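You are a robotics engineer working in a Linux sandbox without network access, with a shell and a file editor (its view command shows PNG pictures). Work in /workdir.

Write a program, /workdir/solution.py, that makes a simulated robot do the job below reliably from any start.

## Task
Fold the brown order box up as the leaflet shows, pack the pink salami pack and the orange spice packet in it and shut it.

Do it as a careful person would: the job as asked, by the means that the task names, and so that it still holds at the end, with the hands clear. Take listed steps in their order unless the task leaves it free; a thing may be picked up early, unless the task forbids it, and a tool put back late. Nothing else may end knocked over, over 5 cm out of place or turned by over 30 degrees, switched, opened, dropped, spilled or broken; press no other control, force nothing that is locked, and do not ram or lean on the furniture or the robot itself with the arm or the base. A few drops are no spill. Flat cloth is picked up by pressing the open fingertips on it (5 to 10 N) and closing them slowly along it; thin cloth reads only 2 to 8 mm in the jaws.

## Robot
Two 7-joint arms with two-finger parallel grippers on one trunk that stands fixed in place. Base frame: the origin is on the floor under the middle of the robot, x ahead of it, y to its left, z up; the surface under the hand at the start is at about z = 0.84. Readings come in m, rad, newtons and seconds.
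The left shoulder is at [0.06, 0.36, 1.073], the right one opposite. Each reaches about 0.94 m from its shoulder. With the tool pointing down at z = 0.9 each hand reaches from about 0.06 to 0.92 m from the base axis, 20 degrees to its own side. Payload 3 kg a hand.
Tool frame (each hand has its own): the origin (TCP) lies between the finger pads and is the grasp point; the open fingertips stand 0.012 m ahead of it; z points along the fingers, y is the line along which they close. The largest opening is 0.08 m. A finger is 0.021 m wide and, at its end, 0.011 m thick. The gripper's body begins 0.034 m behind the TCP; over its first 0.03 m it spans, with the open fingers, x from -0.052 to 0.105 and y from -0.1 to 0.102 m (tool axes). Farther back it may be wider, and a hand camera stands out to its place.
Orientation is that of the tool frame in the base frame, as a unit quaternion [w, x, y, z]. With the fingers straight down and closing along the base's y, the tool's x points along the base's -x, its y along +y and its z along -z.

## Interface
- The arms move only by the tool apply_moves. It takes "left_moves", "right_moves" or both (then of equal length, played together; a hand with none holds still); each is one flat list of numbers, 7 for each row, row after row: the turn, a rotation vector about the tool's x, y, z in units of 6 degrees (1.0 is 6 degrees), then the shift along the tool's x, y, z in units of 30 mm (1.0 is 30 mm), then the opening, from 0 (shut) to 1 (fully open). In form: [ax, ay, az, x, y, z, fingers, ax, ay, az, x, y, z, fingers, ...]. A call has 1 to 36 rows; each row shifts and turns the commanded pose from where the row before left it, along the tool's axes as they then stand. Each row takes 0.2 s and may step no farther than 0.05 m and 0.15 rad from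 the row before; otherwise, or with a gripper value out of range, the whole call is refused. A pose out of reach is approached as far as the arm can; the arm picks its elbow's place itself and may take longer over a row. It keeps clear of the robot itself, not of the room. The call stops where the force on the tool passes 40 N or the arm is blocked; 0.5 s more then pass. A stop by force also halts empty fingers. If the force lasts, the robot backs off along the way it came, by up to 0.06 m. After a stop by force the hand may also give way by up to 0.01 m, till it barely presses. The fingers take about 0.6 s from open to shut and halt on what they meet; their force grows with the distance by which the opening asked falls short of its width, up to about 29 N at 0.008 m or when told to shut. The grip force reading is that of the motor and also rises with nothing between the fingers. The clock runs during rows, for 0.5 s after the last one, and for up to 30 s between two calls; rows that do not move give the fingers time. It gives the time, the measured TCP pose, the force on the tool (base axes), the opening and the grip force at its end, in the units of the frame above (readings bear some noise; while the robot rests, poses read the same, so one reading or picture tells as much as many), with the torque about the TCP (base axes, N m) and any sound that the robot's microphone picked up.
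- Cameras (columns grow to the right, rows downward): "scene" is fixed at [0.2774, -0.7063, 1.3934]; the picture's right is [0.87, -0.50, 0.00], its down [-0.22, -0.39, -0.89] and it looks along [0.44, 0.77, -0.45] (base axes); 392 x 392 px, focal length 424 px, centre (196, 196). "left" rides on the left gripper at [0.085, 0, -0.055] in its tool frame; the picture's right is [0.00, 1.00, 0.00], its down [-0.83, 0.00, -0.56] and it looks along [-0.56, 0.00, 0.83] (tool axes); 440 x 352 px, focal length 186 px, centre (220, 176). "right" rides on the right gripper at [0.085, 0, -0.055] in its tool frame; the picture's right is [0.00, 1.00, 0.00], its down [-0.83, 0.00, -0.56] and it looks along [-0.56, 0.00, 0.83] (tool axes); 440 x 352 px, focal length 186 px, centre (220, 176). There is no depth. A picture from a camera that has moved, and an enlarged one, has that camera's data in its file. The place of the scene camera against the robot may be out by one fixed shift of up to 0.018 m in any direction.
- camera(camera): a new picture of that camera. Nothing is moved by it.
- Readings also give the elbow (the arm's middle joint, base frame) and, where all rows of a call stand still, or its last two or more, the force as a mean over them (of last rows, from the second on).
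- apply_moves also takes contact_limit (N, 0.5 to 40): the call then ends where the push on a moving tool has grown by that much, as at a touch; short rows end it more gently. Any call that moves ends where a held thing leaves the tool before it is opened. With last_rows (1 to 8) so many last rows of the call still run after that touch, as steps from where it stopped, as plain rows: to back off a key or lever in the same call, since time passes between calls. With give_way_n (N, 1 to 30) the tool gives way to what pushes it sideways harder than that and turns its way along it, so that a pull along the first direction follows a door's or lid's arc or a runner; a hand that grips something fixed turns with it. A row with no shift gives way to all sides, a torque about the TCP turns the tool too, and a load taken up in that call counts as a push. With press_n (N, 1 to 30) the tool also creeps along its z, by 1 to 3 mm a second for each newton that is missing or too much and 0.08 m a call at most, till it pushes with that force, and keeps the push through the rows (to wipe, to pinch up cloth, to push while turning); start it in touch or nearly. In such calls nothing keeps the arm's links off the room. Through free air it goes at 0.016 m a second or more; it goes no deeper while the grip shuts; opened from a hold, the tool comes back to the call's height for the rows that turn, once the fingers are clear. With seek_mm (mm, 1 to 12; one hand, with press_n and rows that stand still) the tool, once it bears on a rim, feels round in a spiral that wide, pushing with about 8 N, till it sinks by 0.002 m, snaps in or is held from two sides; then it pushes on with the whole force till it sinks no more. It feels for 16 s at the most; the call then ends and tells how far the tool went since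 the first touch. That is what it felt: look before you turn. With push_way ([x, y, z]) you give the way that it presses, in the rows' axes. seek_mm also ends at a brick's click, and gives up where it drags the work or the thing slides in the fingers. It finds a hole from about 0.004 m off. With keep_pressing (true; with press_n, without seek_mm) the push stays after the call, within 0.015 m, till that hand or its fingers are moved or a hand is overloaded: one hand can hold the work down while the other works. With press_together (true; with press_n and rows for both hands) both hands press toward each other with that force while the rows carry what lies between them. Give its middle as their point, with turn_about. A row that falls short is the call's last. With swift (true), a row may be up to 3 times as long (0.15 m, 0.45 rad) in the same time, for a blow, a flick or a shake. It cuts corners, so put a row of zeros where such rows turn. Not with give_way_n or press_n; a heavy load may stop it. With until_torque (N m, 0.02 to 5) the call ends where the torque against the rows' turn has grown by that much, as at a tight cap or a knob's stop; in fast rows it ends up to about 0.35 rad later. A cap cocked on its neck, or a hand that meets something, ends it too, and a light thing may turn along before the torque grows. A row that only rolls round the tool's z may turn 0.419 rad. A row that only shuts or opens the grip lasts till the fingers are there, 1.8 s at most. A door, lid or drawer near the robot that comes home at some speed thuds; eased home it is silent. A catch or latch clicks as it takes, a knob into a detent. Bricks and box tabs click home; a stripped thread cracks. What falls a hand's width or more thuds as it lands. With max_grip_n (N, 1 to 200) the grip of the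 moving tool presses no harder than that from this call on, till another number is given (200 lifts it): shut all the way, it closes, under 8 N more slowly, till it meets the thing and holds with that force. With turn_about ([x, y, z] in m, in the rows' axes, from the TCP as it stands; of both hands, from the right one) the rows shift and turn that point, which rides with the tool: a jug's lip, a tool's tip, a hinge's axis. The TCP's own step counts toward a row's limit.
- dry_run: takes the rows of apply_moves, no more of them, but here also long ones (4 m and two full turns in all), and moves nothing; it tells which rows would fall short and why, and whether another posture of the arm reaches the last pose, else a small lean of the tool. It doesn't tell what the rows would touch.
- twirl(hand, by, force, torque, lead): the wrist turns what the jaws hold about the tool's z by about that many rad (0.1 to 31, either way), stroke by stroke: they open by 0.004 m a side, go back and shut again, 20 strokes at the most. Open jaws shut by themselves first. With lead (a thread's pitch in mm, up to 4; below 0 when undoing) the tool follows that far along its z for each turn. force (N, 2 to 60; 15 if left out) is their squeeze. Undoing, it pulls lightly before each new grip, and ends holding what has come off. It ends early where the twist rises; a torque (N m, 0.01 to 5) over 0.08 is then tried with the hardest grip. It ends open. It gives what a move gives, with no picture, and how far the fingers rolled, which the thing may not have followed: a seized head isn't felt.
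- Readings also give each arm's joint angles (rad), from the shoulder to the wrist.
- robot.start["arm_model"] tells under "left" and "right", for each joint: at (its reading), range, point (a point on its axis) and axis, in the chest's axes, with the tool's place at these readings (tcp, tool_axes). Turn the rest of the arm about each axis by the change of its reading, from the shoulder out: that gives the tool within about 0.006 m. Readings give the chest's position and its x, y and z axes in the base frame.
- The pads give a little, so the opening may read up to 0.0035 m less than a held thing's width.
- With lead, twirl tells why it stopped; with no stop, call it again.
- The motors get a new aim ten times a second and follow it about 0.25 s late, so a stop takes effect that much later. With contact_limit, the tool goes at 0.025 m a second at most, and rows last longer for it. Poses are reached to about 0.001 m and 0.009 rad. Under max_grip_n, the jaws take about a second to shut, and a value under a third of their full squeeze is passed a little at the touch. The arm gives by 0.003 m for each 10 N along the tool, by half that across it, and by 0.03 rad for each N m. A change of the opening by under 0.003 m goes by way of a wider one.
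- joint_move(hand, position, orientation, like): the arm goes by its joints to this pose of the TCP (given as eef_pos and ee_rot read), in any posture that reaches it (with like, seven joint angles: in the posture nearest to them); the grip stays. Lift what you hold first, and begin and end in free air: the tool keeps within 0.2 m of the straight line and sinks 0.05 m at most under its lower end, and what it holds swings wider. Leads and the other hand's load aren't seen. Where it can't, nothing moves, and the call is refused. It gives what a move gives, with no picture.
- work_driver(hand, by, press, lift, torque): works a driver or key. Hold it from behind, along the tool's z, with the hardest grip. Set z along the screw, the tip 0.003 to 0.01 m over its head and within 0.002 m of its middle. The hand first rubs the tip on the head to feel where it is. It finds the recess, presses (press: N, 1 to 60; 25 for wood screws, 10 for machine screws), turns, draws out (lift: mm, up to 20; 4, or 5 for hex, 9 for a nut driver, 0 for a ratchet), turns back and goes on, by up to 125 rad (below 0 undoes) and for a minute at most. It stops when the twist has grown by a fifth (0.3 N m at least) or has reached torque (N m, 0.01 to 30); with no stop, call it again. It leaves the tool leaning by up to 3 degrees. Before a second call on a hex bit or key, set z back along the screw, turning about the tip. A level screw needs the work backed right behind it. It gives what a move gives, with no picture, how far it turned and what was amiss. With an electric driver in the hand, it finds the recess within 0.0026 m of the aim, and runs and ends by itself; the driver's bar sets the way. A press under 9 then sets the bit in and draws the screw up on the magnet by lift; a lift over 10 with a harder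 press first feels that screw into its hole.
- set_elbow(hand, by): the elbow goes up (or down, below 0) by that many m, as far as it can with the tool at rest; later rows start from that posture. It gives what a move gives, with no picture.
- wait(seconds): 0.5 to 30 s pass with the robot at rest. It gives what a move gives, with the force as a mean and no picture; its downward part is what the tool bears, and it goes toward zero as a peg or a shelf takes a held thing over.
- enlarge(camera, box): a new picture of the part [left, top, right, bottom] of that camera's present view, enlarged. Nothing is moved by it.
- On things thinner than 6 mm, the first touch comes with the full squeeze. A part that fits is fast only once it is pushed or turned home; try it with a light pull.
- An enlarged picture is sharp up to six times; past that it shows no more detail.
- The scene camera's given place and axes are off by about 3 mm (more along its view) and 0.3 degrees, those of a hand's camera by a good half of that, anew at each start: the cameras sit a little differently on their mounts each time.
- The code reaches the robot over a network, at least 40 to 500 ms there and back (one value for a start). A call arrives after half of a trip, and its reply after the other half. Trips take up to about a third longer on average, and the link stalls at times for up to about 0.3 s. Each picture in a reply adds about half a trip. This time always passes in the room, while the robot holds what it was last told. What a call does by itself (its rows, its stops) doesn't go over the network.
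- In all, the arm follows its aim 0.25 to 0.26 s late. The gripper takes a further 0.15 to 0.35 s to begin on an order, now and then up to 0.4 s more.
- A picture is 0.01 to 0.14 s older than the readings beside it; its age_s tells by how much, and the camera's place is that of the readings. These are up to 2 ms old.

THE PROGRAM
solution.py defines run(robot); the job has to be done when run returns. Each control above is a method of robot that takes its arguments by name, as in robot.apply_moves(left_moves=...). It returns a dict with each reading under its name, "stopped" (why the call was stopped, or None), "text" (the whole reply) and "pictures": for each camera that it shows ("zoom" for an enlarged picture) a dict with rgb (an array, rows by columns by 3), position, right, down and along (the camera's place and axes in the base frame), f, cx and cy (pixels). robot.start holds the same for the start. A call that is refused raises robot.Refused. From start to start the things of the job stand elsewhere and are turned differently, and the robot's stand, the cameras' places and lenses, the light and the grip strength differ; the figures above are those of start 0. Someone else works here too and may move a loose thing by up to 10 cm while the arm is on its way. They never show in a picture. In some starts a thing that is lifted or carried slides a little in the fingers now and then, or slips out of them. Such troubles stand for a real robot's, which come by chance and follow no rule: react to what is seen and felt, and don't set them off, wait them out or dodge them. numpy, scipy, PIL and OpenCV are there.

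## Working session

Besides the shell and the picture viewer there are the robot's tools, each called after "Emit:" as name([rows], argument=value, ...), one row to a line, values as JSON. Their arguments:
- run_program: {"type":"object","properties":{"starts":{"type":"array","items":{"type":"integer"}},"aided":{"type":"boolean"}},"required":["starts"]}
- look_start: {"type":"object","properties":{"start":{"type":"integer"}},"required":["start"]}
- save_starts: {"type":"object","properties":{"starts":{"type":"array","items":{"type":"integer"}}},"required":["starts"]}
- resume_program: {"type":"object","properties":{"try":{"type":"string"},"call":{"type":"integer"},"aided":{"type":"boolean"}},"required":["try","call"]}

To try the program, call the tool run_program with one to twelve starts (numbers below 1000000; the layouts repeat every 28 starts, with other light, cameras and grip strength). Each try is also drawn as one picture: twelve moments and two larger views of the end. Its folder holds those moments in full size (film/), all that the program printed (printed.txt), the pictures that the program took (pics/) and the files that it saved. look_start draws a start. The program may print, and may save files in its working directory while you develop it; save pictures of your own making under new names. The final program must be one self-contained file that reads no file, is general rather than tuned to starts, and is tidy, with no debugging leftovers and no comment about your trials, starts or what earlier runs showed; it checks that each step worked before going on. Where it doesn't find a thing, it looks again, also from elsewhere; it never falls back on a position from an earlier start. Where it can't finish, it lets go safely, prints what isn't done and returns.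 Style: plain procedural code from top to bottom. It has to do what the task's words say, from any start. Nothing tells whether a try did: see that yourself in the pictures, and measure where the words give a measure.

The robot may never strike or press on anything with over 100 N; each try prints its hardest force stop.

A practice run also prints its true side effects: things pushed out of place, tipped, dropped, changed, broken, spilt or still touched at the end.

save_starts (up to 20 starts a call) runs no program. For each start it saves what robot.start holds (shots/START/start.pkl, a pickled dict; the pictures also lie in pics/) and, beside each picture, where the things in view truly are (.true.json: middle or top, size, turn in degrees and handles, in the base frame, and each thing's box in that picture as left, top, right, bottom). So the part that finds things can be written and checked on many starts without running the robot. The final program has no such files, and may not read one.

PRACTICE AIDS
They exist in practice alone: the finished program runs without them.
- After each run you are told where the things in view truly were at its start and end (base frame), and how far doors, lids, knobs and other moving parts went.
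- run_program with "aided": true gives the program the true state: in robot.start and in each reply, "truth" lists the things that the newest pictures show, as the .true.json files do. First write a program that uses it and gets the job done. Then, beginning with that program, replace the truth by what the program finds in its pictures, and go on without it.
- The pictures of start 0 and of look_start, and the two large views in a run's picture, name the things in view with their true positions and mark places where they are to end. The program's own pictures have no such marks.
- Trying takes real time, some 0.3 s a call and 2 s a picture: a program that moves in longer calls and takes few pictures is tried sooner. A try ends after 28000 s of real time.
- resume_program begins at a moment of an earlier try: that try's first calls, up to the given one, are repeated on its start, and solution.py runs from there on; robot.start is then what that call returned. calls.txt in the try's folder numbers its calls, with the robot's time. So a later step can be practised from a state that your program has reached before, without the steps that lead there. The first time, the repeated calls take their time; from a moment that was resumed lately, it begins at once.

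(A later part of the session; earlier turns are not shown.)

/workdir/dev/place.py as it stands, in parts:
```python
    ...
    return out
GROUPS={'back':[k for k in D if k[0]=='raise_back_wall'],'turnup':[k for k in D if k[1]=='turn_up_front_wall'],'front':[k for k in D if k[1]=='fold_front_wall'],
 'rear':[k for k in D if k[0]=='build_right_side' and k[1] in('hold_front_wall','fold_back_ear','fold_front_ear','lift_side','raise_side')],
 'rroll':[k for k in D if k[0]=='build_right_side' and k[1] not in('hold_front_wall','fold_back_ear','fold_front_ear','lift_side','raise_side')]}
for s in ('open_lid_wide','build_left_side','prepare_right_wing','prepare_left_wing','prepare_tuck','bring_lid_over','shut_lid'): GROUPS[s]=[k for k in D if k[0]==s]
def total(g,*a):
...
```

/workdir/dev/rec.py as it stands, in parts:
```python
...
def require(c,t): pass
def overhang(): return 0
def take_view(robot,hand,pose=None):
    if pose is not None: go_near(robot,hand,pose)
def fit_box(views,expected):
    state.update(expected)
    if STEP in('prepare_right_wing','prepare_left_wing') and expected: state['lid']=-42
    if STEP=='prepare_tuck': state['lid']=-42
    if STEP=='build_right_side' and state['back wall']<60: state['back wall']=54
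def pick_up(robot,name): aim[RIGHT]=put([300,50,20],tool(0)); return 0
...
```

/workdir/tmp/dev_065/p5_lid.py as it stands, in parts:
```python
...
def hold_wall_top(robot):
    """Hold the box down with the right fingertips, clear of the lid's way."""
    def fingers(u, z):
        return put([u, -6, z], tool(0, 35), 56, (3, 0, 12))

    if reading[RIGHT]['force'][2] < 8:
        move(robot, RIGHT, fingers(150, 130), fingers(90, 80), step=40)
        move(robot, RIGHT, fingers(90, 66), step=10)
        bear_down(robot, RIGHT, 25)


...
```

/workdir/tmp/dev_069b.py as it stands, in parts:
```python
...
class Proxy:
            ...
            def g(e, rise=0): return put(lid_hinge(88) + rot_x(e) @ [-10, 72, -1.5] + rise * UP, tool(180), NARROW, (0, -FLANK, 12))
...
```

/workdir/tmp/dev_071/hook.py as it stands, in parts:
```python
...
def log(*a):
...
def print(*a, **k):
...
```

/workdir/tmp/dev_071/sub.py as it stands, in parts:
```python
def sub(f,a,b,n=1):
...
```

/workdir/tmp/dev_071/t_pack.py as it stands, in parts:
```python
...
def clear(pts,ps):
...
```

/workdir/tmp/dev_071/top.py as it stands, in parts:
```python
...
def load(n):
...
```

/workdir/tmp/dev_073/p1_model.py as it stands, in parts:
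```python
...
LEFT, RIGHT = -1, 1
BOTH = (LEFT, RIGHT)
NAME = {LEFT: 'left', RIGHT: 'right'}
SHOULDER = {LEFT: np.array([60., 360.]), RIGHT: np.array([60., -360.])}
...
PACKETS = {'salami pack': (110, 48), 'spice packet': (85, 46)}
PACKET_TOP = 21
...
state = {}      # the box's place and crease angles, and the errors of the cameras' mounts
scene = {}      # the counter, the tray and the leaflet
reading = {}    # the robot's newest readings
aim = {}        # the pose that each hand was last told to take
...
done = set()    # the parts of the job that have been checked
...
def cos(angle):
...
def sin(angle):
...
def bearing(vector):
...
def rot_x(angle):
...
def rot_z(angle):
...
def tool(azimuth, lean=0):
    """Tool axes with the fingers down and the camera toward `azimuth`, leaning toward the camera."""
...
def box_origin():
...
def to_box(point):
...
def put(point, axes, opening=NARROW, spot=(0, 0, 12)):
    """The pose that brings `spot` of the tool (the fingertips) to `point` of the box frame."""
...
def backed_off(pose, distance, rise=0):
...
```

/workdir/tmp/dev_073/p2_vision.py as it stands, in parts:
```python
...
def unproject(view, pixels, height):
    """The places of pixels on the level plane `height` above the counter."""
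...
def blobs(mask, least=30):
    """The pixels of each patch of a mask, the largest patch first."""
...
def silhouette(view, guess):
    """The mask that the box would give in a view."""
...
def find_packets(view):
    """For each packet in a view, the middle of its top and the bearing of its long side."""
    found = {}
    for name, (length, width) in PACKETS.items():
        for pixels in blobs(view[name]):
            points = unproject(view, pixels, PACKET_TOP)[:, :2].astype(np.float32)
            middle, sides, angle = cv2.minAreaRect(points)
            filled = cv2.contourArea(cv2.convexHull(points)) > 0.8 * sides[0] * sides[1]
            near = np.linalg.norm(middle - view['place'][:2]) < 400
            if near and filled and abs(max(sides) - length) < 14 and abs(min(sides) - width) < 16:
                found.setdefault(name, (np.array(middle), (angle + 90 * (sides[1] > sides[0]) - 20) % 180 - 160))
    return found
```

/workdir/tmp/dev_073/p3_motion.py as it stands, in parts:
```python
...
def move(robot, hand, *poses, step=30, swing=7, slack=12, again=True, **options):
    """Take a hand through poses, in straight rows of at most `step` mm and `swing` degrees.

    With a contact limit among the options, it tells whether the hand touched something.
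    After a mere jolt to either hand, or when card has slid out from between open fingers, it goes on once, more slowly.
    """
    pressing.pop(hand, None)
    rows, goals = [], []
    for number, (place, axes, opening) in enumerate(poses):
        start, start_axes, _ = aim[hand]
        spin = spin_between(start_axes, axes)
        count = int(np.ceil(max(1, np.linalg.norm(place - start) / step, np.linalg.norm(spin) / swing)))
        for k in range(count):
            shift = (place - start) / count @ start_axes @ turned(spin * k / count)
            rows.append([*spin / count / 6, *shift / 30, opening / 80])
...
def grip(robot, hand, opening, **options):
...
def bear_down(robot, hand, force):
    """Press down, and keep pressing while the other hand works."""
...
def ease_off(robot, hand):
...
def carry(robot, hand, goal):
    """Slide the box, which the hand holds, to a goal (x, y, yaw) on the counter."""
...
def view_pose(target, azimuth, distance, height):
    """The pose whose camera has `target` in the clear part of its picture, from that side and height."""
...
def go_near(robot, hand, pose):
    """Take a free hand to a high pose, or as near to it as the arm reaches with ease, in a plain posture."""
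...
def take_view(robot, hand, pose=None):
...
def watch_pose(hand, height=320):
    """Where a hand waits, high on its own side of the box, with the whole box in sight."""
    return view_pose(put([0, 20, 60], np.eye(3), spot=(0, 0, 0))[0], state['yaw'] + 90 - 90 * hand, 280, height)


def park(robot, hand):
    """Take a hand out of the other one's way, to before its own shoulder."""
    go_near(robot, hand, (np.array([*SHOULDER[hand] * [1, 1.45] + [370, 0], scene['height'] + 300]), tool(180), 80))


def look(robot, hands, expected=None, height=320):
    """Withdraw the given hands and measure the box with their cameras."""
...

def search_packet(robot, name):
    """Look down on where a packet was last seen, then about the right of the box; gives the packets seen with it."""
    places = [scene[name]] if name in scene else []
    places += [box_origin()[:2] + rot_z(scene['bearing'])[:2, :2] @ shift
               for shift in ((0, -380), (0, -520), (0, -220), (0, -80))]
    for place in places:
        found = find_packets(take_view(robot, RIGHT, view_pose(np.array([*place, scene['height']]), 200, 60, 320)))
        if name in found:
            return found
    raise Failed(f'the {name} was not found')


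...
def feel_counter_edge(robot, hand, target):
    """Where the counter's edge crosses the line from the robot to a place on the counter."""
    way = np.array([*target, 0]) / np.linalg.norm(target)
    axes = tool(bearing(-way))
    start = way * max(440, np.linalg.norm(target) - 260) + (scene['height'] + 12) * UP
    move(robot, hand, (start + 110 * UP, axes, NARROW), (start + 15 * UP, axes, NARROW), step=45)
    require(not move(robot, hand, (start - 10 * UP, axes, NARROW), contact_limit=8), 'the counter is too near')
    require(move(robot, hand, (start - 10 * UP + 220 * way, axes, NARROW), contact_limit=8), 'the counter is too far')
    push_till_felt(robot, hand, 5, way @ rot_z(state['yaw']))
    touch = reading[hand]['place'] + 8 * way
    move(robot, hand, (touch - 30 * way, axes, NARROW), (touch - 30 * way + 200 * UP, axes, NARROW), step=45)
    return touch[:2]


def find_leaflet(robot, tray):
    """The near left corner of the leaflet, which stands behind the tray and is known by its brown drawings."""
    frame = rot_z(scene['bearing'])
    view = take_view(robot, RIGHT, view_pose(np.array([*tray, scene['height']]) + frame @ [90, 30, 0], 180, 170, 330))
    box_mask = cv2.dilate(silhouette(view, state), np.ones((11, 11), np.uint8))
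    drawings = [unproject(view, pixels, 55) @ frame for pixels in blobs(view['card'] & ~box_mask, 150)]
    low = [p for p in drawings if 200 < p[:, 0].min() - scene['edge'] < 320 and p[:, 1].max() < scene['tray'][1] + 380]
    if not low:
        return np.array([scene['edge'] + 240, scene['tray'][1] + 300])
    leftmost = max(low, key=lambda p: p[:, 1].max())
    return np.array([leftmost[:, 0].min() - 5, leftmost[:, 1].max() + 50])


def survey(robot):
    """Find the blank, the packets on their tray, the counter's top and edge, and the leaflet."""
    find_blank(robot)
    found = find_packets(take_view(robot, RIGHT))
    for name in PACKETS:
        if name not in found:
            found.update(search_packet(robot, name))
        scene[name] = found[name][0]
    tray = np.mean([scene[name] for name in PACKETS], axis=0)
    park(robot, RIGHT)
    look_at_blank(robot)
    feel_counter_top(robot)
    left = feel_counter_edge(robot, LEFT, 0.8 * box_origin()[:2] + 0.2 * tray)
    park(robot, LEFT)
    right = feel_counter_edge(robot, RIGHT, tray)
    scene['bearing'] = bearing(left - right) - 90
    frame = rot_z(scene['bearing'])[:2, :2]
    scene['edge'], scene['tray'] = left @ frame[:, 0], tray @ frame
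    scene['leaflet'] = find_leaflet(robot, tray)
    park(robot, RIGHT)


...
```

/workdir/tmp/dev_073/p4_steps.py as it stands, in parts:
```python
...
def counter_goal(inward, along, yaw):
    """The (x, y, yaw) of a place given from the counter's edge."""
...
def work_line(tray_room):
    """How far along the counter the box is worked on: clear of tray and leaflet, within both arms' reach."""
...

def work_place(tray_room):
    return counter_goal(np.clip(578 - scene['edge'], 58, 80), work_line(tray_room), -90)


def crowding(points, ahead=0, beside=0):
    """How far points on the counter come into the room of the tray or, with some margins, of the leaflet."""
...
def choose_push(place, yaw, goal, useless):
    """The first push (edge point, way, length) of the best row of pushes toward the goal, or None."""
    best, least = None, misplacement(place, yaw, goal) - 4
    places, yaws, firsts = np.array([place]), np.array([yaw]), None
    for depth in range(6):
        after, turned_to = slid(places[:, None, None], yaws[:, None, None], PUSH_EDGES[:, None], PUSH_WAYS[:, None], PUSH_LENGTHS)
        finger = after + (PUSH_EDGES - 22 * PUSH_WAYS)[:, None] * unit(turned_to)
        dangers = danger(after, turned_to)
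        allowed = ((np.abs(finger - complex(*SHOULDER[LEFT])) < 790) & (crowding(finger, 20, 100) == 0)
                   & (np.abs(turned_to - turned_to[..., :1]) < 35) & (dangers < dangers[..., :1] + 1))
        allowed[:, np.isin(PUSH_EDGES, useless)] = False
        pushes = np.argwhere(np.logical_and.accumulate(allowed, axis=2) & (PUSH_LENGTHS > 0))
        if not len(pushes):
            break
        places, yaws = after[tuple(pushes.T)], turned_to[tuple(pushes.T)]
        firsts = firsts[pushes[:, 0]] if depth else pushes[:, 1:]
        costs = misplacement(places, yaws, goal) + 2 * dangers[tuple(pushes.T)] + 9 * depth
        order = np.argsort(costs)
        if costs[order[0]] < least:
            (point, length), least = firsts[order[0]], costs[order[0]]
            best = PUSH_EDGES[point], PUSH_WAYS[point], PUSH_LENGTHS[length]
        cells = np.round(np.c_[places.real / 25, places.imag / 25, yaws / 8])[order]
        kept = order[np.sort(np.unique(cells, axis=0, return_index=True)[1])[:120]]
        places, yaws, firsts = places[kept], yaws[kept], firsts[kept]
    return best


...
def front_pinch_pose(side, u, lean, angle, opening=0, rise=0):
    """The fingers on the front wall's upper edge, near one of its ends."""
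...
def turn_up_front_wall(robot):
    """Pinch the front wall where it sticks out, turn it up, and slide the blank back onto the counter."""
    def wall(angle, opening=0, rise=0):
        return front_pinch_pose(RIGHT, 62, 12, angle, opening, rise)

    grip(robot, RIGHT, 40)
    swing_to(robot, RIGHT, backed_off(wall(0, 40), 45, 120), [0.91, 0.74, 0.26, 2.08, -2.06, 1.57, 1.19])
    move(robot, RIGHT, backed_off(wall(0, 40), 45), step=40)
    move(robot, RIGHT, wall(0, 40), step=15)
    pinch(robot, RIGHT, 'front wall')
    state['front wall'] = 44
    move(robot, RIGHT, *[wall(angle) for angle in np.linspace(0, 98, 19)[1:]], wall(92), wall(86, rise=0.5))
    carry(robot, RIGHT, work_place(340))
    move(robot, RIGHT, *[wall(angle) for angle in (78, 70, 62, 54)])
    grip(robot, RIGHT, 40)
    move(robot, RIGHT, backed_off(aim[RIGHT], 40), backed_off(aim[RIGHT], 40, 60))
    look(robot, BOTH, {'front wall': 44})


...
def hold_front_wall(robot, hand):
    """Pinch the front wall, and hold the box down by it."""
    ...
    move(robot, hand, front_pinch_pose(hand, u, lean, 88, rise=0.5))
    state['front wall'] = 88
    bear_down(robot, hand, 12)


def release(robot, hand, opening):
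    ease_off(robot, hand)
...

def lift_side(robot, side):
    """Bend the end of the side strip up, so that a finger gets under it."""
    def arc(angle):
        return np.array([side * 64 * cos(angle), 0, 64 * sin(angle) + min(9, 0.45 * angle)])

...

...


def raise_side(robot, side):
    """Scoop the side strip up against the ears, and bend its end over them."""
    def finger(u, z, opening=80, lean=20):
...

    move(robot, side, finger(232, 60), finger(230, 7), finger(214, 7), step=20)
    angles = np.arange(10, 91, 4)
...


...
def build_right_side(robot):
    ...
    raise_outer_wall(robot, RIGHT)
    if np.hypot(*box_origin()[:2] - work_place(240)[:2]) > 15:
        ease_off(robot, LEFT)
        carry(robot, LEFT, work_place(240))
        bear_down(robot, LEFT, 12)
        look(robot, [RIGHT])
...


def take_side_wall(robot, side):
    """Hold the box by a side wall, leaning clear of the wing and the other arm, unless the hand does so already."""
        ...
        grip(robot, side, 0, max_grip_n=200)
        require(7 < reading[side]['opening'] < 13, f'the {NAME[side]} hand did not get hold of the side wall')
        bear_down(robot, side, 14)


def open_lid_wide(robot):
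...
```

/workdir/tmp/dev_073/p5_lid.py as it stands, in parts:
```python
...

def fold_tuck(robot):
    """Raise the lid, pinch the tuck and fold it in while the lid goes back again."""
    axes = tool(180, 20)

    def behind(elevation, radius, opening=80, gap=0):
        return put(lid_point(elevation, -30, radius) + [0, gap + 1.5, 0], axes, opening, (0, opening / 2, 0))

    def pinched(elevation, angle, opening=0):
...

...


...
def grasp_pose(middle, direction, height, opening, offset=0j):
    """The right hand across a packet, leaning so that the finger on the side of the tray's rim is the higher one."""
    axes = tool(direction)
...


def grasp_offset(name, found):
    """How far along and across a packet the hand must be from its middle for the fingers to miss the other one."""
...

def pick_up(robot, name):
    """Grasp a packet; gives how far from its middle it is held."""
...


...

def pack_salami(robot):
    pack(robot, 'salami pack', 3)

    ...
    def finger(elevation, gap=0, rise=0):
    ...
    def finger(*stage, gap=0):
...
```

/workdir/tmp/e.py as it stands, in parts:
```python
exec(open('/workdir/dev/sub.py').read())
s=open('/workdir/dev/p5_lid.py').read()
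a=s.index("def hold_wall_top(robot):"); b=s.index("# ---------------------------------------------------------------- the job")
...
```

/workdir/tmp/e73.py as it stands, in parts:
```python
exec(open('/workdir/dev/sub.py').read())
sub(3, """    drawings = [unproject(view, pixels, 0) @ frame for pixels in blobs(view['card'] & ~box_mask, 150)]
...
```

View /workdir/tmp/l1.png

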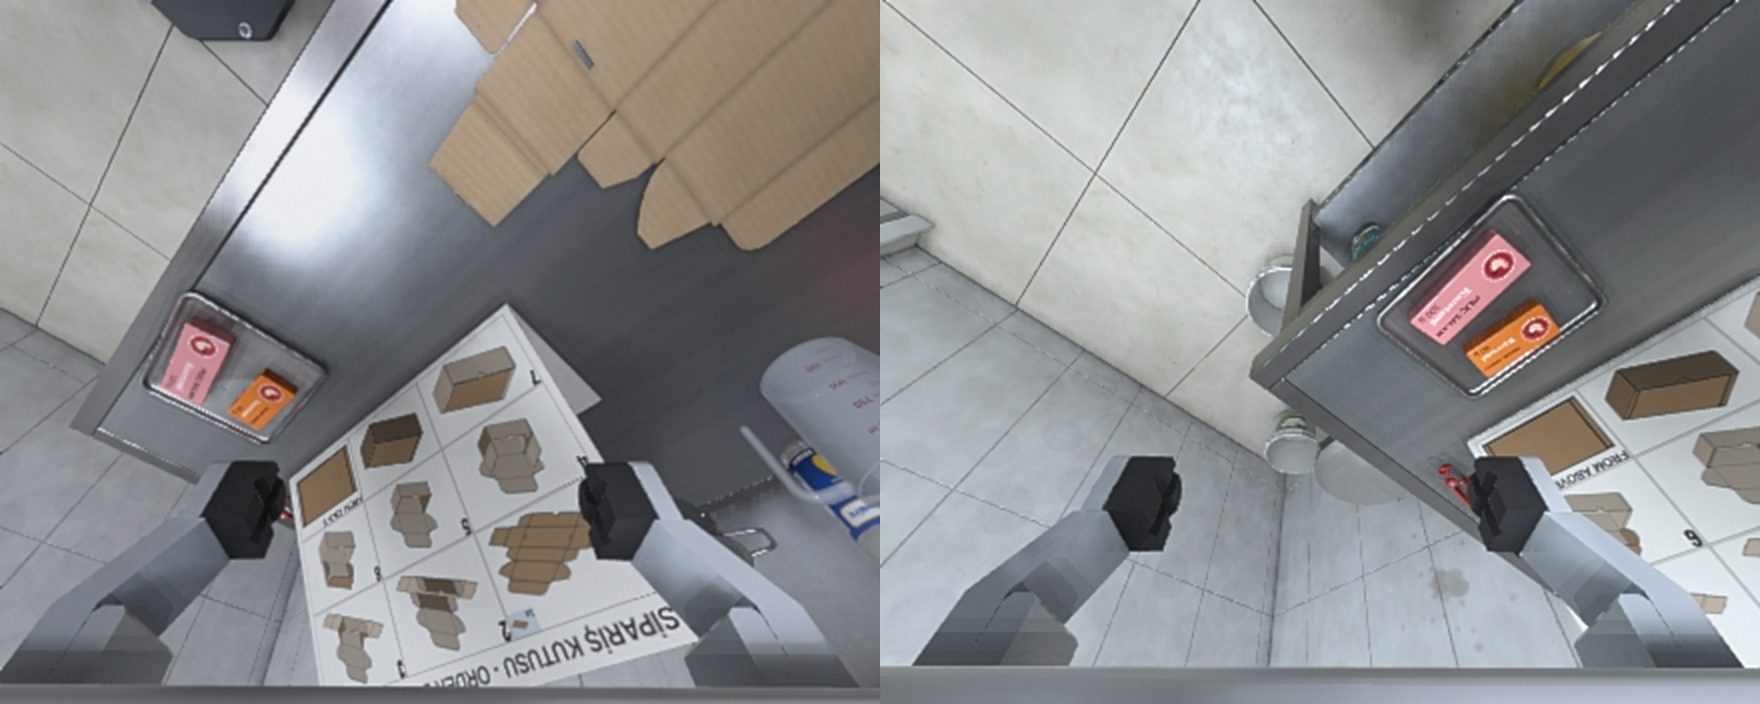

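View /workdir/runs/066_start1/film.png

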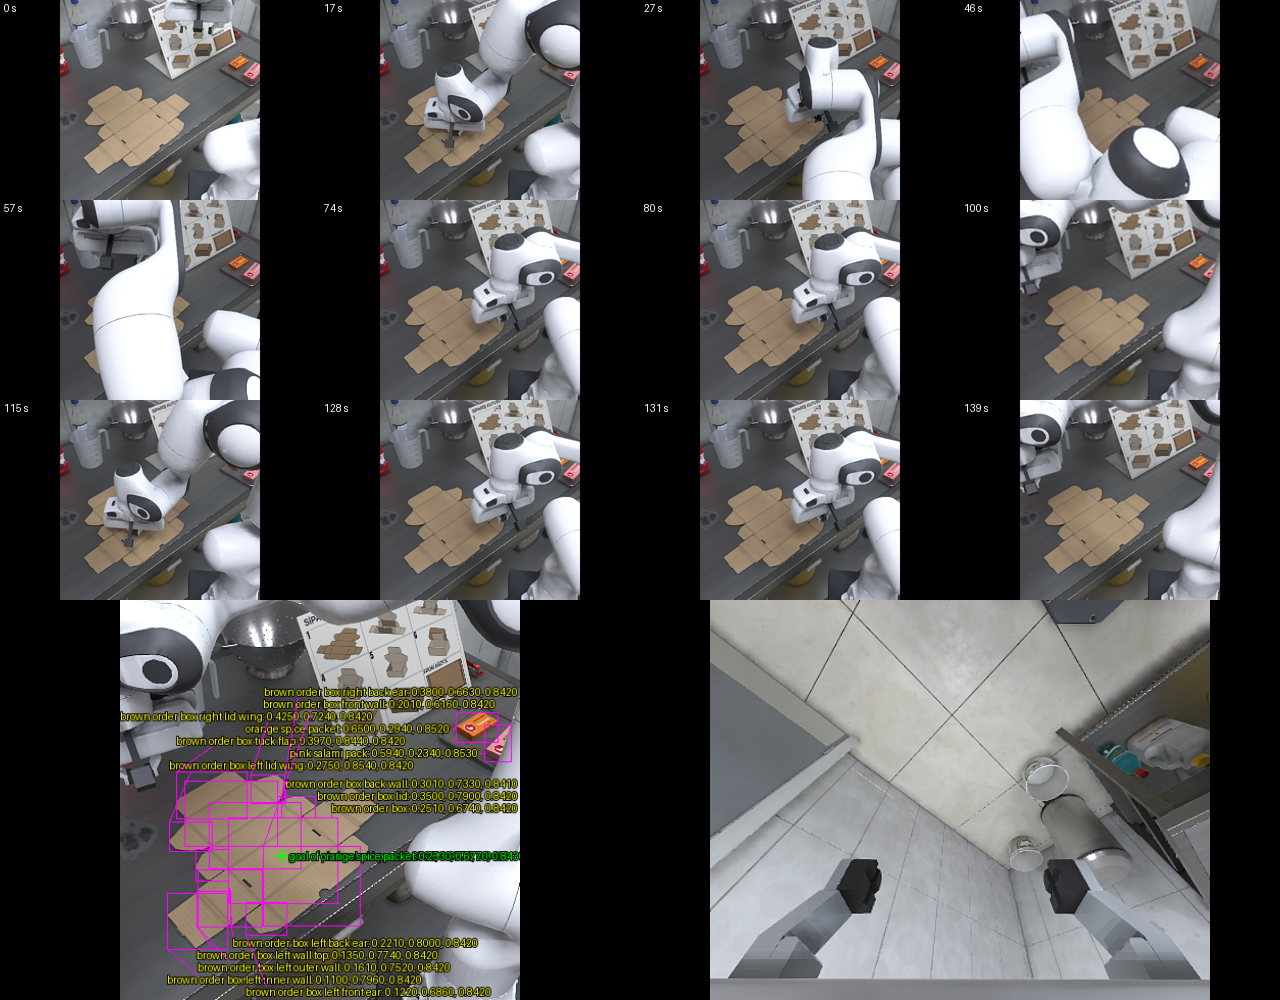

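```bash
cd /workdir; cat > dev/tri.py <<'E'
import json,numpy as np
def cam(f):
    j=json.load(open(f)); return np.array(j['position'])*1000,np.array([j['right'],j['down'],j['along']]).T,j['f'],np.array([j['cx'],j['cy']])
def ray(c,px):
    d=c[1]@np.r_[(np.array(px)-c[3])/c[2],1]; return c[0],d/np.linalg.norm(d)
def on(c,px,z=840):
    o,d=ray(c,px); return o+d*(z-o[2])/d[2]
F=np.array([[1,-1,0],[1,1,0],[0,0,2**.5]])/2**.5
L=cam('shots/1/pics/000_left.json'); R=cam('shots/1/pics/000_right.json')
for n,c,px in [('foot left',L,(253.5,152)),('foot right',L,(144,238)),('foot right R',R,((1467-880)/2,221)),('rear foot left',L,(300,200)),('jug',L,(415,205)),('edge',L,(36,216)),('edge',R,((1252-880)/2,188)),('edge',R,((1712-880)/2,0))]:
    print(n,(on(c,px)@F).round())
a=on(L,(253.5,152)); b=on(L,(144,238)); t=(a-b)/np.linalg.norm(a-b)
for px in ((293,230),(348,320)):
    o,d=ray(L,px); s=(a-o)@t/(d@t); print('left rim',((o+s*d)@F).round())
E
python3 dev/tri.py
```

```text
foot left [781.  44. 840.]
foot right [ 772. -379.  840.]
foot right R [ 787. -375.  840.]
rear foot left [974.  41. 840.]
jug [1205.  247.  840.]
edge [ 508. -508.  840.]
edge [ 509. -493.  840.]
edge [525. -12. 840.]
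left rim [ 832.   43. 1021.]
left rim [ 899.   42. 1116.]
```

```bash
cd /workdir; head -30 runs/066_start1/log.txt | cut -c1-330; cat dev/t_plan.py; cat dev/sub.py; cat dev/sec.sh dev/sum.sh
```

```text
== survey call 0 t=0 real 0s
 4 go_near:536 R 940,-768,287.7 F0,1,-1 w80.1  |  | box 3,-2,1
 6 go_near:536 L -46,9,315.7 F0,-0,0 w80.0  |  | box 3,-2,1
 FIT1 l 248,672,-40.9  cov0.96 mis0.07 0.1s || err -3.0,-2.3,0.1 
 10 feel_counter_top:607 L -31,-3,17.4 F0,1,0 w4.7  |  | box 1,4,-0
 12 feel_counter_top:608 L -30,-3,2.8 F0,-0,2 w4.7  |  | box 1,4,-0
 14 feel_counter_top:608 L -30,-3,2.8 F1,-2,6 w4.7  |  | box 1,4,-0
 16 feel_counter_top:610 L -30,-4,99.7 F-0,0,0 w4.7  |  | box 1,4,-0
 18 feel_counter_edge:618 L 55,-112,104.9 F-1,-0,-0 w4.7  |  | box 1,4,-0 !! ["left OOR: row 5 (row 5: the arm would meet the robot's body; short by 0.03 m and 0.105 rad)"]
PRINT survey: the left hand cannot reach its place
 20 ease_off:504 R 921,-783,287.6 F0,-0,0 w80.1  |  | box 1,4,-0
 22 let_go:1437 R 921,-784,287.5 F-0,0,0 w80.1  |  | box 1,4,-0
 24 let_go:1441 R 919,-784,337.5 F0,1,-0 w80.1  |  | box 1,4,-0
 26 ease_off:504 L 55,-112,104.9 F-0,0,0 w4.7  |  | box 1,4,-0
 28 let_go:1437 L 55,-112,104.9 F0,-0,0 w21.1  |  | box 1,4,-0
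 30 let_go:1441 L -153,131,206.6 F0,0,0 w21.1  |  | box 1,4,-0
 34 go_near:536 R 546,-222,241.3 F1,1,0 w80.1  |  | box -2,1,-0
 36 swing_to:475 R 546,-223,239.6 F1,-1,-0 w80.1  |  | box -2,1,-0
 40 go_near:536 R 913,-790,290.6 F0,-0,0 w80.1  |  | box -2,1,-0
 42 go_near:536 L -50,10,317.0 F-0,1,-0 w80.2  |  | box -2,1,-0
 FIT2 l 248,671,-41.0  cov0.97 mis0.07 0.4s || err -2.3,-2.6,-0.0 
 46 feel_counter_top:607 L -31,3,16.1 F1,-0,0 w4.1  |  | box 0,4,0
 48 feel_counter_top:608 L -32,3,3.0 F-0,-0,1 w4.1  |  | box 0,4,0
 50 feel_counter_top:608 L -31,3,3.0 F-0,-1,6 w4.1  |  | box 0,4,0
 52 feel_counter_top:610 L -31,3,102.2 F1,-0,-0 w4.1  |  | box 0,4,0
 54 feel_counter_edge:618 L 68,-123,105.7 F1,0,0 w4.1  |  | box 0,4,0 !! ['left OOR: row 5 (row 5: joint 2, 4 at its end (1 is at the shoulder); short by 0.012 m and 0.035 rad)']
PRINT survey: the left hand cannot reach its place
 56 ease_off:504 R 917,-784,290.5 F-0,-0,-0 w80.1  |  | box 0,4,0
 58 let_go:1437 R 917,-784,290.5 F0,-0,0 w80.1  |  | box 0,4,0
 60 let_go:1441 R 916,-785,341.3 F-0,0,-0 w80.1  |  | box 0,4,0
import sys,time,glob
exec(''.join(open(f).read()+'\n' for f in sorted(glob.glob('/workdir/dev/p[1-4]_*.py'))))
from top import truth
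EDGE={6:575,7:554,17:575,23:603,15:535}
TRAY={4:(640,-300),11:(640,-140),26:(640,-450)}
rng=np.random.default_rng(0); tot=0
for n in (map(int,sys.argv[1:]) if sys.argv[1:] else range(28)):
    T=truth(n); b=T['brown order box']; scene.update(height=840,bearing=45 if n==1 else 0,edge=EDGE.get(n,503))
    F=rot_z(scene['bearing'])[:2,:2]
    scene['tray']=(np.array(T['small steel tray']['centre'][:2])*1000 if 'small steel tray' in T else np.array(TRAY[n]))@F
    lf=np.array(T['order box leaflet']['centre'][:2])*1000@F if 'order box leaflet' in T else np.array([scene['edge']+350,scene['tray'][1]])
    scene['leaflet']=lf+[-80,220]
    place=complex(*b['centre'][:2])*1000; yaw=b['yaw']; goal=ready_place(); t0=time.time(); out=[]
    for k in range(16):
        off=misplacement(place,yaw,goal)
        c=off>20 and choose_push(place,yaw,goal)
        if not c: break
        out.append(int(c[2])); place,yaw=slid(place,yaw,*c); e=rng.normal(size=3)*[.04,.04,.02]*c[2]; place+=e[0]+1j*e[1]; yaw+=e[2]
    tot+=k
    print(n,np.round(goal),'pushes',out,'off %.0f'%(off),'%.1fs'%((time.time()-t0)/max(k,1)))
print(tot)
def sub(f,a,b,n=1):
    f='/workdir/dev/'+{1:'p1_model.py',2:'p2_vision.py',3:'p3_motion.py',4:'p4_steps.py',5:'p5_lid.py'}.get(f,f)
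    s=open(f).read(); assert s.count(a)>=1,(f,a)
    if n==1: assert s.count(a)==1,(f,a,s.count(a))
    open(f,'w').write(s.replace(a,b))
# sec.sh RUN START FROM TO [q] : log lines of calls FROM..TO (joints only with q)
awk -v a=$3 -v b=$4 '{ if ($1 ~ /^[0-9]+$/) n=$1+0; if (n>=a && n<=b) print }' /workdir/runs/$(printf %03d $1)_start$2/log.txt | sed -E "s/the force on the tool passed its limit/FORCE/; s/\(the readings are from after the stop\)//; s/; the commanded pose.*//; s/ cov[0-9.]+ mis/ m/; s/ [0-9.]+s \|\|/ ||/; s/ \| box -?0,-?0,-?0$//; $([ -z "$5" ] && echo 's/ q[-0-9.,]+ / /')" | cut -c1-210
# sum.sh RUN : summary of each start of a run
for d in /workdir/runs/$(printf %03d $1)_*; do echo "#### $(basename $d)"; grep -E "^==|PRINT|!!|REFUSED|Error|FIT${2}" $d/log.txt | sed -E 's/ q[-0-9.,]+ / /; s/ cov[0-9.]+ mis/ m/; s/ [0-9.]+s \|\|/ ||/' | cut -c1-${3:-200}; done
```

```bash
cd /workdir; python3 - <<'E'
import re,glob,numpy as np
for d in sorted(glob.glob('runs/07[123]_*')):
    step=None; P={}
    for l in open(d+'/log.txt'):
        if l.startswith('=='): step=l.split()[1]
        m=re.match(r' FIT\d+ \w+ (-?\d+),(-?\d+),(-?[\d.]+)',l)
        if m: P.setdefault(step,[]).append(np.array(list(map(float,m.groups()))))
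    if 'shut_lid' not in P: continue
    s=[l for l in open(d+'/log.txt') if l.startswith('  scene')][0]; import ast; sc=ast.literal_eval(s[s.index('{'):s.index('}')+1])
    exec(''.join(open(f).read()+'\n' for f in sorted(glob.glob('/workdir/tmp/dev_073/p[1-4]_*.py'))))
    scene.update(sc); a=work_place(340); b=work_place(240)
    def mp(p,g): return '%.0f/%.0f'%(np.hypot(*(p[:2]-g[:2])),abs(p[2]-g[2]))
    print(d[5:],'front',mp(P['fold_front_wall'][-1],a),*[k[:14]+' '+mp(P[k][-1],b) for k in ('build_right_side','open_lid_wide','build_left_side','prepare_right_wing','prepare_left_wing','prepare_tuck')])
E
```

```text
071_start30 front 3/0 build_right_si 5/0 open_lid_wide 4/0 build_left_sid 8/1 prepare_right_ 10/1 prepare_left_w 11/1 prepare_tuck 10/1
071_start32 front 1/0 build_right_si 3/0 open_lid_wide 4/0 build_left_sid 6/0 prepare_right_ 6/1 prepare_left_w 6/1 prepare_tuck 6/2
071_start33 front 1/0 build_right_si 2/0 open_lid_wide 2/0 build_left_sid 3/0 prepare_right_ 7/1 prepare_left_w 7/1 prepare_tuck 7/1
071_start37 front 30/1 build_right_si 31/0 open_lid_wide 33/0 build_left_sid 33/0 prepare_right_ 34/0 prepare_left_w 37/0 prepare_tuck 35/1
071_start41 front 2/0 build_right_si 1/1 open_lid_wide 2/1 build_left_sid 2/2 prepare_right_ 3/2 prepare_left_w 6/1 prepare_tuck 7/1
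071_start44 front 4/0 build_right_si 6/0 open_lid_wide 8/0 build_left_sid 11/0 prepare_right_ 12/0 prepare_left_w 13/0 prepare_tuck 12/1
071_start45 front 4/1 build_right_si 3/0 open_lid_wide 4/1 build_left_sid 5/1 prepare_right_ 5/2 prepare_left_w 5/1 prepare_tuck 4/0
071_start49 front 2/1 build_right_si 29/0 open_lid_wide 31/0 build_left_sid 32/1 prepare_right_ 33/1 prepare_left_w 35/0 prepare_tuck 34/1
071_start50 front 2/0 build_right_si 3/0 open_lid_wide 2/1 build_left_sid 2/1 prepare_right_ 2/2 prepare_left_w 2/2 prepare_tuck 2/2
071_start54 front 1/0 build_right_si 5/0 open_lid_wide 5/1 build_left_sid 4/1 prepare_right_ 4/1 prepare_left_w 5/1 prepare_tuck 6/1
072_start28 front 3/1 build_right_si 5/0 open_lid_wide 5/1 build_left_sid 5/1 prepare_right_ 6/1 prepare_left_w 7/1 prepare_tuck 8/1
072_start31 front 2/0 build_right_si 5/1 open_lid_wide 6/1 build_left_sid 6/1 prepare_right_ 7/1 prepare_left_w 8/1 prepare_tuck 7/1
072_start34 front 5/1 build_right_si 30/0 open_lid_wide 32/0 build_left_sid 33/1 prepare_right_ 32/1 prepare_left_w 32/1 prepare_tuck 33/1
072_start35 front 3/0 build_right_si 3/0 open_lid_wide 3/1 build_left_sid 6/0 prepare_right_ 8/1 prepare_left_w 8/2 prepare_tuck 7/1
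072_start38 front 1/0 build_right_si 1/0 open_lid_wide 2/1 build_left_sid 4/2 prepare_right_ 5/2 prepare_left_w 6/1 prepare_tuck 6/2
072_start39 front 4/1 build_right_si 8/1 open_lid_wide 8/1 build_left_sid 11/1 prepare_right_ 12/0 prepare_left_w 15/1 prepare_tuck 13/0
072_start40 front 2/0 build_right_si 5/0 open_lid_wide 6/0 build_left_sid 9/0 prepare_right_ 9/0 prepare_left_w 10/0 prepare_tuck 10/1
072_start42 front 3/1 build_right_si 5/1 open_lid_wide 4/1 build_left_sid 7/0 prepare_right_ 9/0 prepare_left_w 8/0 prepare_tuck 9/1
072_start43 front 31/1 build_right_si 32/0 open_lid_wide 35/0 build_left_sid 35/0 prepare_right_ 37/0 prepare_left_w 39/1 prepare_tuck 38/0
072_start46 front 2/1 build_right_si 5/1 open_lid_wide 7/1 build_left_sid 9/1 prepare_right_ 10/0 prepare_left_w 12/1 prepare_tuck 12/1
072_start64 front 2/0 build_right_si 26/0 open_lid_wide 27/1 build_left_sid 27/1 prepare_right_ 26/1 prepare_left_w 25/2 prepare_tuck 25/2
072_start79 front 4/1 build_right_si 5/0 open_lid_wide 5/1 build_left_sid 7/1 prepare_right_ 11/1 prepare_left_w 12/1 prepare_tuck 12/1
073_start107 front 2/1 build_right_si 4/0 open_lid_wide 5/0 build_left_sid 8/0 prepare_right_ 9/1 prepare_left_w 11/1 prepare_tuck 11/1
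073_start47 front 1/1 build_right_si 1/1 open_lid_wide 1/1 build_left_sid 3/1 prepare_right_ 3/1 prepare_left_w 6/1 prepare_tuck 6/1
073_start48 front 1/0 build_right_si 2/0 open_lid_wide 4/0 build_left_sid 6/0 prepare_right_ 7/1 prepare_left_w 9/1 prepare_tuck 8/1
073_start52 front 1/0 build_right_si 3/1 open_lid_wide 2/2 build_left_sid 2/2 prepare_right_ 4/2 prepare_left_w 3/2 prepare_tuck 4/2
073_start53 front 1/1 build_right_si 4/0 open_lid_wide 4/0 build_left_sid 6/0 prepare_right_ 8/0 prepare_left_w 8/1 prepare_tuck 9/0
073_start55 front 2/1 build_right_si 6/1 open_lid_wide 6/1 build_left_sid 8/1 prepare_right_ 8/1 prepare_left_w 7/1 prepare_tuck 7/1
073_start62 front 5/1 build_right_si 6/1 open_lid_wide 4/1 build_left_sid 4/1 prepare_right_ 4/1 prepare_left_w 4/1 prepare_tuck 4/1
073_start65 front 4/2 build_right_si 2/0 open_lid_wide 2/1 build_left_sid 4/0 prepare_right_ 5/0 prepare_left_w 6/1 prepare_tuck 6/1
073_start67 front 4/1 build_right_si 8/1 open_lid_wide 9/1 build_left_sid 11/1 prepare_right_ 10/1 prepare_left_w 12/1 prepare_tuck 12/0
073_start71 front 5/0 build_right_si 1/0 open_lid_wide 1/0 build_left_sid 2/0 prepare_right_ 1/0 prepare_left_w 1/0 prepare_tuck 1/0
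073_start77 front 4/1 build_right_si 3/1 open_lid_wide 6/1 build_left_sid 7/1 prepare_right_ 8/2 prepare_left_w 13/2 prepare_tuck 12/2
073_start92 front 3/0 build_right_si 4/1 open_lid_wide 4/1 build_left_sid 4/1 prepare_right_ 6/2 prepare_left_w 8/1 prepare_tuck 9/2
```

```bash
cd /workdir; cat > tmp/ed1.py <<'E'
exec(open('/workdir/dev/sub.py').read())
sub(3,"""    After a mere jolt to either hand, or when card has slid out from between open fingers, it goes on once, more slowly.
""","""    After a mere jolt to either hand, or when card has slid out from between open fingers,
    it goes on once, more slowly.
""")
sub(3,"""    return view_pose(put([0, 20, 60], np.eye(3), spot=(0, 0, 0))[0], state['yaw'] + 90 - 90 * hand, 280, height)
""","""    azimuth = min(150, state['yaw'] + 90 - 90 * hand)
    return view_pose(put([0, 20, 60], np.eye(3), spot=(0, 0, 0))[0], azimuth, 280, height)
""")
sub(3,"""    go_near(robot, hand, (np.array([*SHOULDER[hand] * [1, 1.45] + [370, 0], scene['height'] + 300]), tool(180), 80))
""","""    place = [*SHOULDER[hand], scene['height'] + 300] + rot_z(scene['bearing']) @ [370, -162 * hand, 0]
    go_near(robot, hand, (place, tool(180 + scene['bearing']), 80))
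""")
sub(3,"def search_packet(robot, name):","def search_packet(robot, hand, name):")
sub(3,"found = find_packets(take_view(robot, RIGHT, view_pose(np.array([*place, scene['height']]), 200, 60, 320)))",
      "found = find_packets(take_view(robot, hand, view_pose(np.array([*place, scene['height']]), 200, 60, 320)))")
sub(3,"found.update(search_packet(robot, name))","found.update(search_packet(robot, RIGHT, name))")
sub(3,'''    """Where the counter's edge crosses the line from the robot to a place on the counter."""
    way = np.array([*target, 0]) / np.linalg.norm(target)
''','''    """Where the counter's edge crosses the line from the robot toward a place on it, well before the shoulder."""
    way = rot_z(min(bearing(target), 36))[:, 0]
''')
s=open('/workdir/dev/p3_motion.py').read(); a=s.index('def find_leaflet'); b=s.index('def survey')
sub(3,s[a:b],'''def find_leaflet(robot, tray):
    """The near left corner of the leaflet, which stands behind the tray and is known by its brown drawings.

    If it shows from nowhere, all the room behind the tray is kept clear.
    """
    frame = rot_z(scene['bearing'])
    for along in (30, 110, -50):
        target = [*tray, scene['height']] + frame @ [90, along, 0]
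        view = take_view(robot, RIGHT, view_pose(target, 180 + scene['bearing'], 170, 330))
        box_mask = cv2.dilate(silhouette(view, state), np.ones((11, 11), np.uint8))
        drawings = [unproject(view, pixels, 55) @ frame for pixels in blobs(view['card'] & ~box_mask, 150)]
        low = [points for points in drawings
               if 200 < points[:, 0].min() - scene['edge'] < 320 and points[:, 1].max() < scene['tray'][1] + 380]
        if low:
            leftmost = max(low, key=lambda points: points[:, 1].max())
            return np.array([leftmost[:, 0].min() - 5, leftmost[:, 1].max() + 50])
    return np.array([scene['edge'] + 240, scene['tray'][1] + 300])


''')
sub(4,'''def work_place(tray_room):
    return counter_goal(np.clip(578 - scene['edge'], 58, 80), work_line(tray_room), -90)
''','''def slanting():
    """Whether the counter runs away from the right arm so steeply that no one place on it suits both hands."""
    return scene['bearing'] > 15


def work_place(tray_room, worker=None):
    """Where the box is worked on, square to the counter.

    On a slanting counter it is turned square to the robot for a given hand's work: close to edge and tray
    for the right hand, which else falls short, and farther in for the left one, which else is cramped.
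    """
    if not (worker and slanting()):
        return counter_goal(np.clip(578 - scene['edge'], 58, 80), work_line(tray_room), -90)
    corner = 88 * sin(scene['bearing']) + 46 * cos(scene['bearing'])
    inward, along = (corner, 230) if worker == RIGHT else (corner + 38, 300)
    return counter_goal(inward, scene['tray'][1] + along, -90 - scene['bearing'])
''')
sub(4,"""        allowed = ((np.abs(finger - complex(*SHOULDER[LEFT])) < 790) & (crowding(finger, 20, 100) == 0)
""","""        reach = np.abs(finger - complex(*SHOULDER[LEFT]))
        allowed = ((reach > 290) & (reach < 790) & (crowding(finger, 20, 100) == 0)
""")
sub(4,'''def overhang():
    """How far the front wall's crease, at the right hand's place, lies in from the counter's edge."""
    return (put([62, -46.4, 0], np.eye(3), spot=(0, 0, 0))[0] @ rot_z(scene['bearing']))[0] - scene['edge']
''','''def inset(u, v):
    """How far a place of the box frame lies in from the counter's edge."""
    return (put([u, v, 0], np.eye(3), spot=(0, 0, 0))[0] @ rot_z(scene['bearing']))[0] - scene['edge']
''')
sub(4,"overhang()","inset(62, -46.4)",2)
sub(4,"return front_pinch_pose(RIGHT, 62, 12, angle, opening, rise)","return front_pinch_pose(RIGHT, 62, 28 if slanting() else 12, angle, opening, rise)")
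sub(4,"carry(robot, RIGHT, work_place(340))","carry(robot, RIGHT, work_place(340, LEFT))")
sub(4,"""    state['front wall'] = 88
    bear_down(robot, hand, 12)
""","""    state['front wall'] = 88
    if slanting():
        carry(robot, hand, work_place(240, -hand))
    bear_down(robot, hand, 12)
""")
sub(4,'def raise_side(robot, side):','def raise_side(robot, side, low):')
sub(4,'''    """Scoop the side strip up against the ears, and bend its end over them."""''','''    """Scoop the side strip up against the ears, from the height `low`, and bend its end over them."""''')
sub(4,"finger(232, 60), finger(230, 7), finger(214, 7), step=20)","finger(232, 60), finger(230, low), finger(214, low), step=20)")
sub(4,"""    lift_side(robot, side)
    raise_side(robot, side)
""","""    sticks_out = inset(side * 214, -12) < -25
    if not sticks_out:
        lift_side(robot, side)
    raise_side(robot, side, -18 if sticks_out else 7)
""")
sub(4,"""    if np.hypot(*box_origin()[:2] - work_place(240)[:2]) > 15:
        ease_off(robot, LEFT)
        carry(robot, LEFT, work_place(240))
""","""    goal = work_place(240, RIGHT)
    if np.hypot(*box_origin()[:2] - goal[:2]) > 15:
        ease_off(robot, LEFT)
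        carry(robot, LEFT, goal)
""")
sub(4,"""hand did not get hold of the side wall')
""","""hand did not get hold of the side wall')
        if slanting():
            carry(robot, side, work_place(240, RIGHT if side == LEFT else None))
""")
sub(4,"""    if reading[RIGHT]['force'][2] < 8:
        take_side_wall(robot, RIGHT)
""","""    if slanting():
        release(robot, LEFT, 48)
        release(robot, RIGHT, 30)
        look(robot, BOTH)
    if reading[RIGHT]['force'][2] < 8:
        take_side_wall(robot, RIGHT)
""")
sub(5,"""        fold_tuck(robot)
    release(robot, RIGHT, 24)
""","""        fold_tuck(robot)
    if slanting():
        go_near(robot, LEFT, watch_pose(LEFT))
        ease_off(robot, RIGHT)
        carry(robot, RIGHT, work_place(240, LEFT))
    release(robot, RIGHT, 24)
""")
s=open('/workdir/dev/p5_lid.py').read(); a=s.index('def pick_up'); b=s.index('def pack_salami')
sub(5,s[a:b],'''def pick_up(robot, hand, name):
    """Grasp a packet; gives how far from its middle it is held."""
    width = PACKETS[name][1]
    found = search_packet(robot, hand, name)
    for _ in range(4):
        scene[name] = found[name][0]
        move(robot, hand, grasp_pose(*found[name], PACKET_TOP + 100, 80), step=40)
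        closer = find_packets(take_view(robot, hand))
        found.update(closer if name in closer else search_packet(robot, hand, name))
        if np.linalg.norm(found[name][0] - scene[name]) < 10:
            break
    offset = grasp_offset(name, found)
    high, near, down = (grasp_pose(*found[name], PACKET_TOP + rise, width + 14, offset) for rise in (100, 22, 2))
    move(robot, hand, high, near, step=20)
    move(robot, hand, down, contact_limit=10)
    require(reading[hand]['place'][2] < down[0][2] + 5, f'the fingers did not get down beside the {name}')
    grip(robot, hand, 0, max_grip_n=25)
    require(abs(reading[hand]['opening'] - width) < 7, f'the {NAME[hand]} hand did not get hold of the {name}')
    return offset.real


def lies_in_box(robot, hand, name, top):
    """Whether a packet is seen lying in the box, with its top that high."""
    view = take_view(robot, hand, view_pose(box_origin(), state['yaw'] + 90 - 90 * hand, 30, 330))
    patches = (to_box(unproject(view, pixels, top)) for pixels in blobs(view[name], 200))
    return any(np.all(np.abs(points[:, :2]) < [88, 52]) for points in patches)


def pack(robot, name, floor):
    """Lay a packet lengthwise into the box, on what lies `floor` above the counter there."""
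    hand, width = LEFT if slanting() else RIGHT, PACKETS[name][1]
    if hand == LEFT:
        park(robot, RIGHT)
    if (name, 'lifted') in done and lies_in_box(robot, hand, name, floor + 18):
        return
    offset = hand * np.clip(pick_up(robot, hand, name), -42, 42)
    done.add((name, 'lifted'))
    move(robot, hand, backed_off(aim[hand], 0, 85), step=15)
    if hand == RIGHT:
        look(robot, [LEFT])
    middle = (state['front wall'] - state['back wall']) / 2 + 4
    axes = rot_x(7) @ tool(90 - 90 * hand)
    move(robot, hand, put([190, -15, 95], axes), put([offset, middle - 8, 95], axes), step=20)
    require(reading[hand]['opening'] > width - 7, f'the {name} slipped out of the hand')
    move(robot, hand, put([offset, middle, 46], axes), step=8)
    grip(robot, hand, width + 6, max_grip_n=200)
    move(robot, hand, backed_off(aim[hand], 60), step=15)
    require(lies_in_box(robot, hand, name, floor + 18), f'the {name} does not lie in the box')


''')
sub(5,'''"""The right hand across a packet,''','''"""A hand across a packet,''')
sub(2,'''    """For each packet in a view, the middle of its top and the bearing of its long side."""
    found = {}
''','''    """For each packet in a view, the middle of its top and the bearing of its long side that suits the hand's wrist."""
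    found, least = {}, -160 if view['hand'] == RIGHT else 20
''')
sub(2,"(angle + 90 * (sides[1] > sides[0]) - 20) % 180 - 160))","(angle + 90 * (sides[1] > sides[0]) - least) % 180 + least))")
E
python3 tmp/ed1.py && python3 dev/build.py joints && cd dev && python3 t_plan.py 1 1 1 1 0 8
```

```text
Traceback (most recent call last):
  File "/workdir/dev/t_plan.py", line 16, in <module>
    c=off>20 and choose_push(place,yaw,goal)
                 ~~~~~~~~~~~^^^^^^^^^^^^^^^^
TypeError: choose_push() missing 1 required positional argument: 'useless'
```

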